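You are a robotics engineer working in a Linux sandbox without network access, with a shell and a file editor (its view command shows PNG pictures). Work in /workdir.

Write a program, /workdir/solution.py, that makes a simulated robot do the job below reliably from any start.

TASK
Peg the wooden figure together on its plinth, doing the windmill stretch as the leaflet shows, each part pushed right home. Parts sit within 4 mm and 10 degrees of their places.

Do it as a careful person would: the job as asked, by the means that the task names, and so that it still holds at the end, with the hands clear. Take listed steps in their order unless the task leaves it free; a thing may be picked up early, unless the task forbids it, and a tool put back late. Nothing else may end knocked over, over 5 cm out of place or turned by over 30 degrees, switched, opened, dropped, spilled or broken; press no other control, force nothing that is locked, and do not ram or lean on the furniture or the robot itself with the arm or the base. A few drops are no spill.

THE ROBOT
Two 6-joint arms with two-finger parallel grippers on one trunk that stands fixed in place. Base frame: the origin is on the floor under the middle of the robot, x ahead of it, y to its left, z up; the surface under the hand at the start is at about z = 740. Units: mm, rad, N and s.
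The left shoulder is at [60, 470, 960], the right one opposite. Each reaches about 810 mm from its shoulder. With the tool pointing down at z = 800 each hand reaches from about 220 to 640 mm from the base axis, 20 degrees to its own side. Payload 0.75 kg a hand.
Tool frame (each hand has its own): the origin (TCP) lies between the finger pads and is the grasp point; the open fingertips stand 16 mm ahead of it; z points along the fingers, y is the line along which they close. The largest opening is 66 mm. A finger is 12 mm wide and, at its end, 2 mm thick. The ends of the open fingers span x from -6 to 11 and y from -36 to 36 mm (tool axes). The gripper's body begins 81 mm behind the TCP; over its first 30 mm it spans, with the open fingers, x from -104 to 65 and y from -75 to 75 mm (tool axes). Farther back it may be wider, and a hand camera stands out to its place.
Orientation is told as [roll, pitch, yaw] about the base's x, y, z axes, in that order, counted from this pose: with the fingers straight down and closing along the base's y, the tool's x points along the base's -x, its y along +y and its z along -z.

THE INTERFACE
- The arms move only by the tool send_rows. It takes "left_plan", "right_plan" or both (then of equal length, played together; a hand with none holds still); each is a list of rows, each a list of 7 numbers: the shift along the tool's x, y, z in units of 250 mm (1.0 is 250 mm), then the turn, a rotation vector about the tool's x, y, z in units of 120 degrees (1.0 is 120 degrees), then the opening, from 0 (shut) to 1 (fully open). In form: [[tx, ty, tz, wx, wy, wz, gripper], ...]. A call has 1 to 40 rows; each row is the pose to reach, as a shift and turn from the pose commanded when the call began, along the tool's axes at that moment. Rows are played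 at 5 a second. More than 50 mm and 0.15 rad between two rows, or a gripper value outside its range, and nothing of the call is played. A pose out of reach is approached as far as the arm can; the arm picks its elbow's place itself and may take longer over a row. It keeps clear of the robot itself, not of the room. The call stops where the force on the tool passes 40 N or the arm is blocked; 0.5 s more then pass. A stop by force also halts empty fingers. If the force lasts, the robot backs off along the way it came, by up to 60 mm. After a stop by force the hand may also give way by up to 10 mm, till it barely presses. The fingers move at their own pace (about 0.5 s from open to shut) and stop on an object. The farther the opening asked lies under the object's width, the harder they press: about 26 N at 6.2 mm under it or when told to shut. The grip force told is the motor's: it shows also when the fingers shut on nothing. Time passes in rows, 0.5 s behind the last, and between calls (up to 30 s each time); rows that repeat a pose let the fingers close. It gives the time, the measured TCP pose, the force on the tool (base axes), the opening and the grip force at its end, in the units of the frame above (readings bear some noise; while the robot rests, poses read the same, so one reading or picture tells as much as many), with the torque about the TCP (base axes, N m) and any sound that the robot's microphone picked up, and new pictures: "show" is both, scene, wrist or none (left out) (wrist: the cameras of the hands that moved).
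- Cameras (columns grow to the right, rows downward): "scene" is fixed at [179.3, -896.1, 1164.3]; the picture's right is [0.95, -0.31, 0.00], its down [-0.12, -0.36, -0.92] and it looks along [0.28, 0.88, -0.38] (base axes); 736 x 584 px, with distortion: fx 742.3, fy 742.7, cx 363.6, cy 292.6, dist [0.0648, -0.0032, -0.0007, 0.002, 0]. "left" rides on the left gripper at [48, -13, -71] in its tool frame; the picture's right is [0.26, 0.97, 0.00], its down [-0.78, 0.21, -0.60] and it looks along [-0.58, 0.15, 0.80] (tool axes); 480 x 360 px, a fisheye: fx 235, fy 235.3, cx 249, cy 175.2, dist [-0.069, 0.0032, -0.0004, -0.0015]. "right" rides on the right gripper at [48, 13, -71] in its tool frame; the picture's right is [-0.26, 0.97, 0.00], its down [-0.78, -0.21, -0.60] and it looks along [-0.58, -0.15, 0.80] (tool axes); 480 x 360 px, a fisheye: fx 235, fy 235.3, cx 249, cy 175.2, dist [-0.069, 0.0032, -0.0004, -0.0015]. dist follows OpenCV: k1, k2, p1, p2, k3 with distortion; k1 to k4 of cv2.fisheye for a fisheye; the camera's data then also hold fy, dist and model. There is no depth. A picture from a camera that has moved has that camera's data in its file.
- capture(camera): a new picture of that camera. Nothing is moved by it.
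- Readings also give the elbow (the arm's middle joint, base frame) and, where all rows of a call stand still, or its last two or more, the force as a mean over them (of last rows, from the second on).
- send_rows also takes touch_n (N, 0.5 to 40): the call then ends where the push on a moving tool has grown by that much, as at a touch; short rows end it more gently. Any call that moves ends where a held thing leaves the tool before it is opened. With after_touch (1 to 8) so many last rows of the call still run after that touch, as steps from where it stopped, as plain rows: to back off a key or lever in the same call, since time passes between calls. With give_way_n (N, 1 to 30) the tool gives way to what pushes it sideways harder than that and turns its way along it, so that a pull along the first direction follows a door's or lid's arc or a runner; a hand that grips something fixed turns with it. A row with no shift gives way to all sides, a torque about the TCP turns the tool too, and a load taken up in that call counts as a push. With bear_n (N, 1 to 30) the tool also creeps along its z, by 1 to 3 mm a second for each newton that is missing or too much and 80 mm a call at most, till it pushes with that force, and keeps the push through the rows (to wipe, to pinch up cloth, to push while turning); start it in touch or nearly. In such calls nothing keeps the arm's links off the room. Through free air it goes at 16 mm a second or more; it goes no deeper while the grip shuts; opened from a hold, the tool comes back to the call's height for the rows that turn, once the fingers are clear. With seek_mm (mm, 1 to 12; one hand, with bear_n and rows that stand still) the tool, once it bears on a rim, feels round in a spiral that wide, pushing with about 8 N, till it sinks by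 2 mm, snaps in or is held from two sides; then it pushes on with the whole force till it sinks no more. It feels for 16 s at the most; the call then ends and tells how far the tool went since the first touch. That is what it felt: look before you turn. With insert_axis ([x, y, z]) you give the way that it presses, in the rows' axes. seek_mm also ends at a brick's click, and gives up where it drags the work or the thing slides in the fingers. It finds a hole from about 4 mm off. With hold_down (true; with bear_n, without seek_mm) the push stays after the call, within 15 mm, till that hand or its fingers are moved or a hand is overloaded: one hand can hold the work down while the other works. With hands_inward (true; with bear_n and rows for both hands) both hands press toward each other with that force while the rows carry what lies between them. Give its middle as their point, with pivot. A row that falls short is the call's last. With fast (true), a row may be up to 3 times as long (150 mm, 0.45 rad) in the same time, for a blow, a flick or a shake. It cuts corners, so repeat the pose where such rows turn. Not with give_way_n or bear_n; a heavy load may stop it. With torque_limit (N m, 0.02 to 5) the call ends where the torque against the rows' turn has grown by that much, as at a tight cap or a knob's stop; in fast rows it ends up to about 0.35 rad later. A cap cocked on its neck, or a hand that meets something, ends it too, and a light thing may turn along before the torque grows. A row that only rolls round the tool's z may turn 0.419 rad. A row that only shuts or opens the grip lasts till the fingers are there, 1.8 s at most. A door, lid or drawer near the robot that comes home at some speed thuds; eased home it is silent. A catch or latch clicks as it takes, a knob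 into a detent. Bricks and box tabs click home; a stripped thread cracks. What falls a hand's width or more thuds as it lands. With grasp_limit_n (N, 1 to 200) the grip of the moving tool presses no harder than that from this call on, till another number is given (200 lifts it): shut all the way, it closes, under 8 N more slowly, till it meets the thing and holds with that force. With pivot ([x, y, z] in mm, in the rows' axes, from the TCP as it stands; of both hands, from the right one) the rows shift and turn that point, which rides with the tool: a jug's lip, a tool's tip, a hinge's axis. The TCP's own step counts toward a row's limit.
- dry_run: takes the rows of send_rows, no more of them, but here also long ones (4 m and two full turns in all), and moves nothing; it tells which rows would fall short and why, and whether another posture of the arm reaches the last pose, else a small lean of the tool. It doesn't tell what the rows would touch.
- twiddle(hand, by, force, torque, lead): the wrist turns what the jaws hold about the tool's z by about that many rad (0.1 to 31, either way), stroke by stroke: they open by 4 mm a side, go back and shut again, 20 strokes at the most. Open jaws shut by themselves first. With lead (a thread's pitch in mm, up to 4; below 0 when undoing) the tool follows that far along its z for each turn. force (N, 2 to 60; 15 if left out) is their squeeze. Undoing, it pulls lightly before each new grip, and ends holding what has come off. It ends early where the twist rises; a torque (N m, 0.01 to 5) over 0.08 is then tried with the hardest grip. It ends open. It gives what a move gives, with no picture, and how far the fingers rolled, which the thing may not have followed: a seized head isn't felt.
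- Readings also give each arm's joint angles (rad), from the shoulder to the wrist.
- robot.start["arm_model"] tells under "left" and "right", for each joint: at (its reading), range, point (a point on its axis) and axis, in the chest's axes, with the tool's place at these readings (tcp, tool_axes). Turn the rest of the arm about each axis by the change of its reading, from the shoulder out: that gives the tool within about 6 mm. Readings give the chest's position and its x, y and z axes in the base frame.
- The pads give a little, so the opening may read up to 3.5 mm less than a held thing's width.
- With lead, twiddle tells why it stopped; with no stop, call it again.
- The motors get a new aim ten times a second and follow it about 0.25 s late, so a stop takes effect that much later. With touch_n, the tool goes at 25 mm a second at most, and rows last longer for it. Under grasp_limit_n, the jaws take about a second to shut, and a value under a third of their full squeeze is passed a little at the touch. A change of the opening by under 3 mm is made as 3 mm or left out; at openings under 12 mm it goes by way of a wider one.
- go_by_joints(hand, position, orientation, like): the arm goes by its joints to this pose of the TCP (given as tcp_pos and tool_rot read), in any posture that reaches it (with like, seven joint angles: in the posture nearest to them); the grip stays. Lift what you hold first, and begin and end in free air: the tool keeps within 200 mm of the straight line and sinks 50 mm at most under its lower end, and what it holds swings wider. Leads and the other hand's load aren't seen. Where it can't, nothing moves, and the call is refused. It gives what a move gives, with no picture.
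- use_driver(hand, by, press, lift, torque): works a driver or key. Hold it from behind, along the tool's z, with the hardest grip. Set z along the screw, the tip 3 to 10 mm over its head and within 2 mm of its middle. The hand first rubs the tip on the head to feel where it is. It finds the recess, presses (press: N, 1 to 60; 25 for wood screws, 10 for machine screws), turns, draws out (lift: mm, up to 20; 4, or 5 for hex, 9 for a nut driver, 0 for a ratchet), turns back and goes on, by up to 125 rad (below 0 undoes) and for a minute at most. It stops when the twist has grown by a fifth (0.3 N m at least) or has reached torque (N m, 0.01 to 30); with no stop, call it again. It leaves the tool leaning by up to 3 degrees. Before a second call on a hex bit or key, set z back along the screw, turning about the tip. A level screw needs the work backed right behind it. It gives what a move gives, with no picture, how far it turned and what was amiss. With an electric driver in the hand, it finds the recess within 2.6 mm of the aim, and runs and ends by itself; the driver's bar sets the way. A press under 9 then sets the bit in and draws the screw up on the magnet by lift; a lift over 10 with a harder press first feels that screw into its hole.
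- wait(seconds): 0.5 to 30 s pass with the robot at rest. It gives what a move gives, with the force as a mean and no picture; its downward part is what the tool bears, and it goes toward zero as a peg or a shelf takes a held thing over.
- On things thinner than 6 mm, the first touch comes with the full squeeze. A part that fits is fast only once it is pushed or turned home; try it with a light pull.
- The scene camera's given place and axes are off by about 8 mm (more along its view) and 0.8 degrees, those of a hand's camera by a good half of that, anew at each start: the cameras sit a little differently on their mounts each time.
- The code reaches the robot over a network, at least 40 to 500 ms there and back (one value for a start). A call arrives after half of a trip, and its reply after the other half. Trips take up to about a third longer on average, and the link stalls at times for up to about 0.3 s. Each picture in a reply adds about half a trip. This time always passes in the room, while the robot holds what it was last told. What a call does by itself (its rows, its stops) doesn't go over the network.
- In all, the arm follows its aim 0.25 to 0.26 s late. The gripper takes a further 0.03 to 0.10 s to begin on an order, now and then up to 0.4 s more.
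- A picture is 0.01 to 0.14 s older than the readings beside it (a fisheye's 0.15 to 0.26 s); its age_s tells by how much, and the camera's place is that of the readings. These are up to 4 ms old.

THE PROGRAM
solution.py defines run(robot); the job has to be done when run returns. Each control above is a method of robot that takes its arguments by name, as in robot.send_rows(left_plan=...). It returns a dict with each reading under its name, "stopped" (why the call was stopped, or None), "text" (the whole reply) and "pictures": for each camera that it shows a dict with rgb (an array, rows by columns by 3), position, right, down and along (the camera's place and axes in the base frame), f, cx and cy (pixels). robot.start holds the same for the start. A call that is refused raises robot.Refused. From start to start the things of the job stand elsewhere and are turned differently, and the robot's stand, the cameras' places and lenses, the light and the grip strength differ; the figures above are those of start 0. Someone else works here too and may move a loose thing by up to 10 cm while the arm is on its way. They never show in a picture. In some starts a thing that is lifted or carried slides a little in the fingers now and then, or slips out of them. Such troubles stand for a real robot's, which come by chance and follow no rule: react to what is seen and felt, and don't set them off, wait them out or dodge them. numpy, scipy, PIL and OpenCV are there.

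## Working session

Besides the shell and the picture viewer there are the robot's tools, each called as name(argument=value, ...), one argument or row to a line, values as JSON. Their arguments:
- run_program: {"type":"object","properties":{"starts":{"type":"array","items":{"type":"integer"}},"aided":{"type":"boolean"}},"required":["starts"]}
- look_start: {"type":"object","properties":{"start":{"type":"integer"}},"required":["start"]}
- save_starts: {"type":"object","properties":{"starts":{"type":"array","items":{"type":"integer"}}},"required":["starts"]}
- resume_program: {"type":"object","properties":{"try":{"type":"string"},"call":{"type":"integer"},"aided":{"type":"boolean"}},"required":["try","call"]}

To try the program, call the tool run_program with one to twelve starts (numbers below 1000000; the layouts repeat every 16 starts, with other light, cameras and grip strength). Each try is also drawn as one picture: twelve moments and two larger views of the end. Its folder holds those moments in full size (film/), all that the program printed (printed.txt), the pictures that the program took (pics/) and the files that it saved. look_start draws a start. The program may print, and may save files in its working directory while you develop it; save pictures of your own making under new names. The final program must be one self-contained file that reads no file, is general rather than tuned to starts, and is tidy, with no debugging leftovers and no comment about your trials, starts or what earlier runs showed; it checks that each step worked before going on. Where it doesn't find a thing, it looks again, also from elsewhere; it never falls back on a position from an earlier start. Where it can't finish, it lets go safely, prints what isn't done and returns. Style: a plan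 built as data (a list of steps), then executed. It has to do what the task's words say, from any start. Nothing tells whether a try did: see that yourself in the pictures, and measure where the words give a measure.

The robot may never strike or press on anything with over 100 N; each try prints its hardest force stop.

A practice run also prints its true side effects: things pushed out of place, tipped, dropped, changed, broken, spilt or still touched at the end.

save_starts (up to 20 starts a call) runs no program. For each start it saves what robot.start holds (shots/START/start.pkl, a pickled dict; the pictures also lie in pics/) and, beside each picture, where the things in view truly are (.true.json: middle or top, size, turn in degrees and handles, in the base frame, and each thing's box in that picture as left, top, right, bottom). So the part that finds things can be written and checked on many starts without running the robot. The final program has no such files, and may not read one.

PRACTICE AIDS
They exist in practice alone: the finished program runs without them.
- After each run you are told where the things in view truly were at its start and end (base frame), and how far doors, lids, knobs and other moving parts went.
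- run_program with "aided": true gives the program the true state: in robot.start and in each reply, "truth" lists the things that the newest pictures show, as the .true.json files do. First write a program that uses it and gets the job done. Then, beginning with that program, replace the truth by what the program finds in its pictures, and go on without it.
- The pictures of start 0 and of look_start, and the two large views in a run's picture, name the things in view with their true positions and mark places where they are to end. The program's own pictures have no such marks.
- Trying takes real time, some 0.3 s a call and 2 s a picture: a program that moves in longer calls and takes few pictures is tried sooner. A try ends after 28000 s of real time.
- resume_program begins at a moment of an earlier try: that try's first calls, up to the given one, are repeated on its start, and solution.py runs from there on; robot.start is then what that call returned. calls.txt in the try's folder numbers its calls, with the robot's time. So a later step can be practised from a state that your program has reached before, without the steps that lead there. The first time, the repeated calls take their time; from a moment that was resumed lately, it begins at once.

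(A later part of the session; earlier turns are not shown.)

```bash
cd /workdir && cmp solution.py old/final_066.py && echo same && wc -l solution.py && python -m py_compile solution.py && echo compiles && grep -nE "open\(|pickle|truth|np\.load|imread|\.save\(|imwrite" solution.py | head
```

```text
same
2621 solution.py
compiles
```

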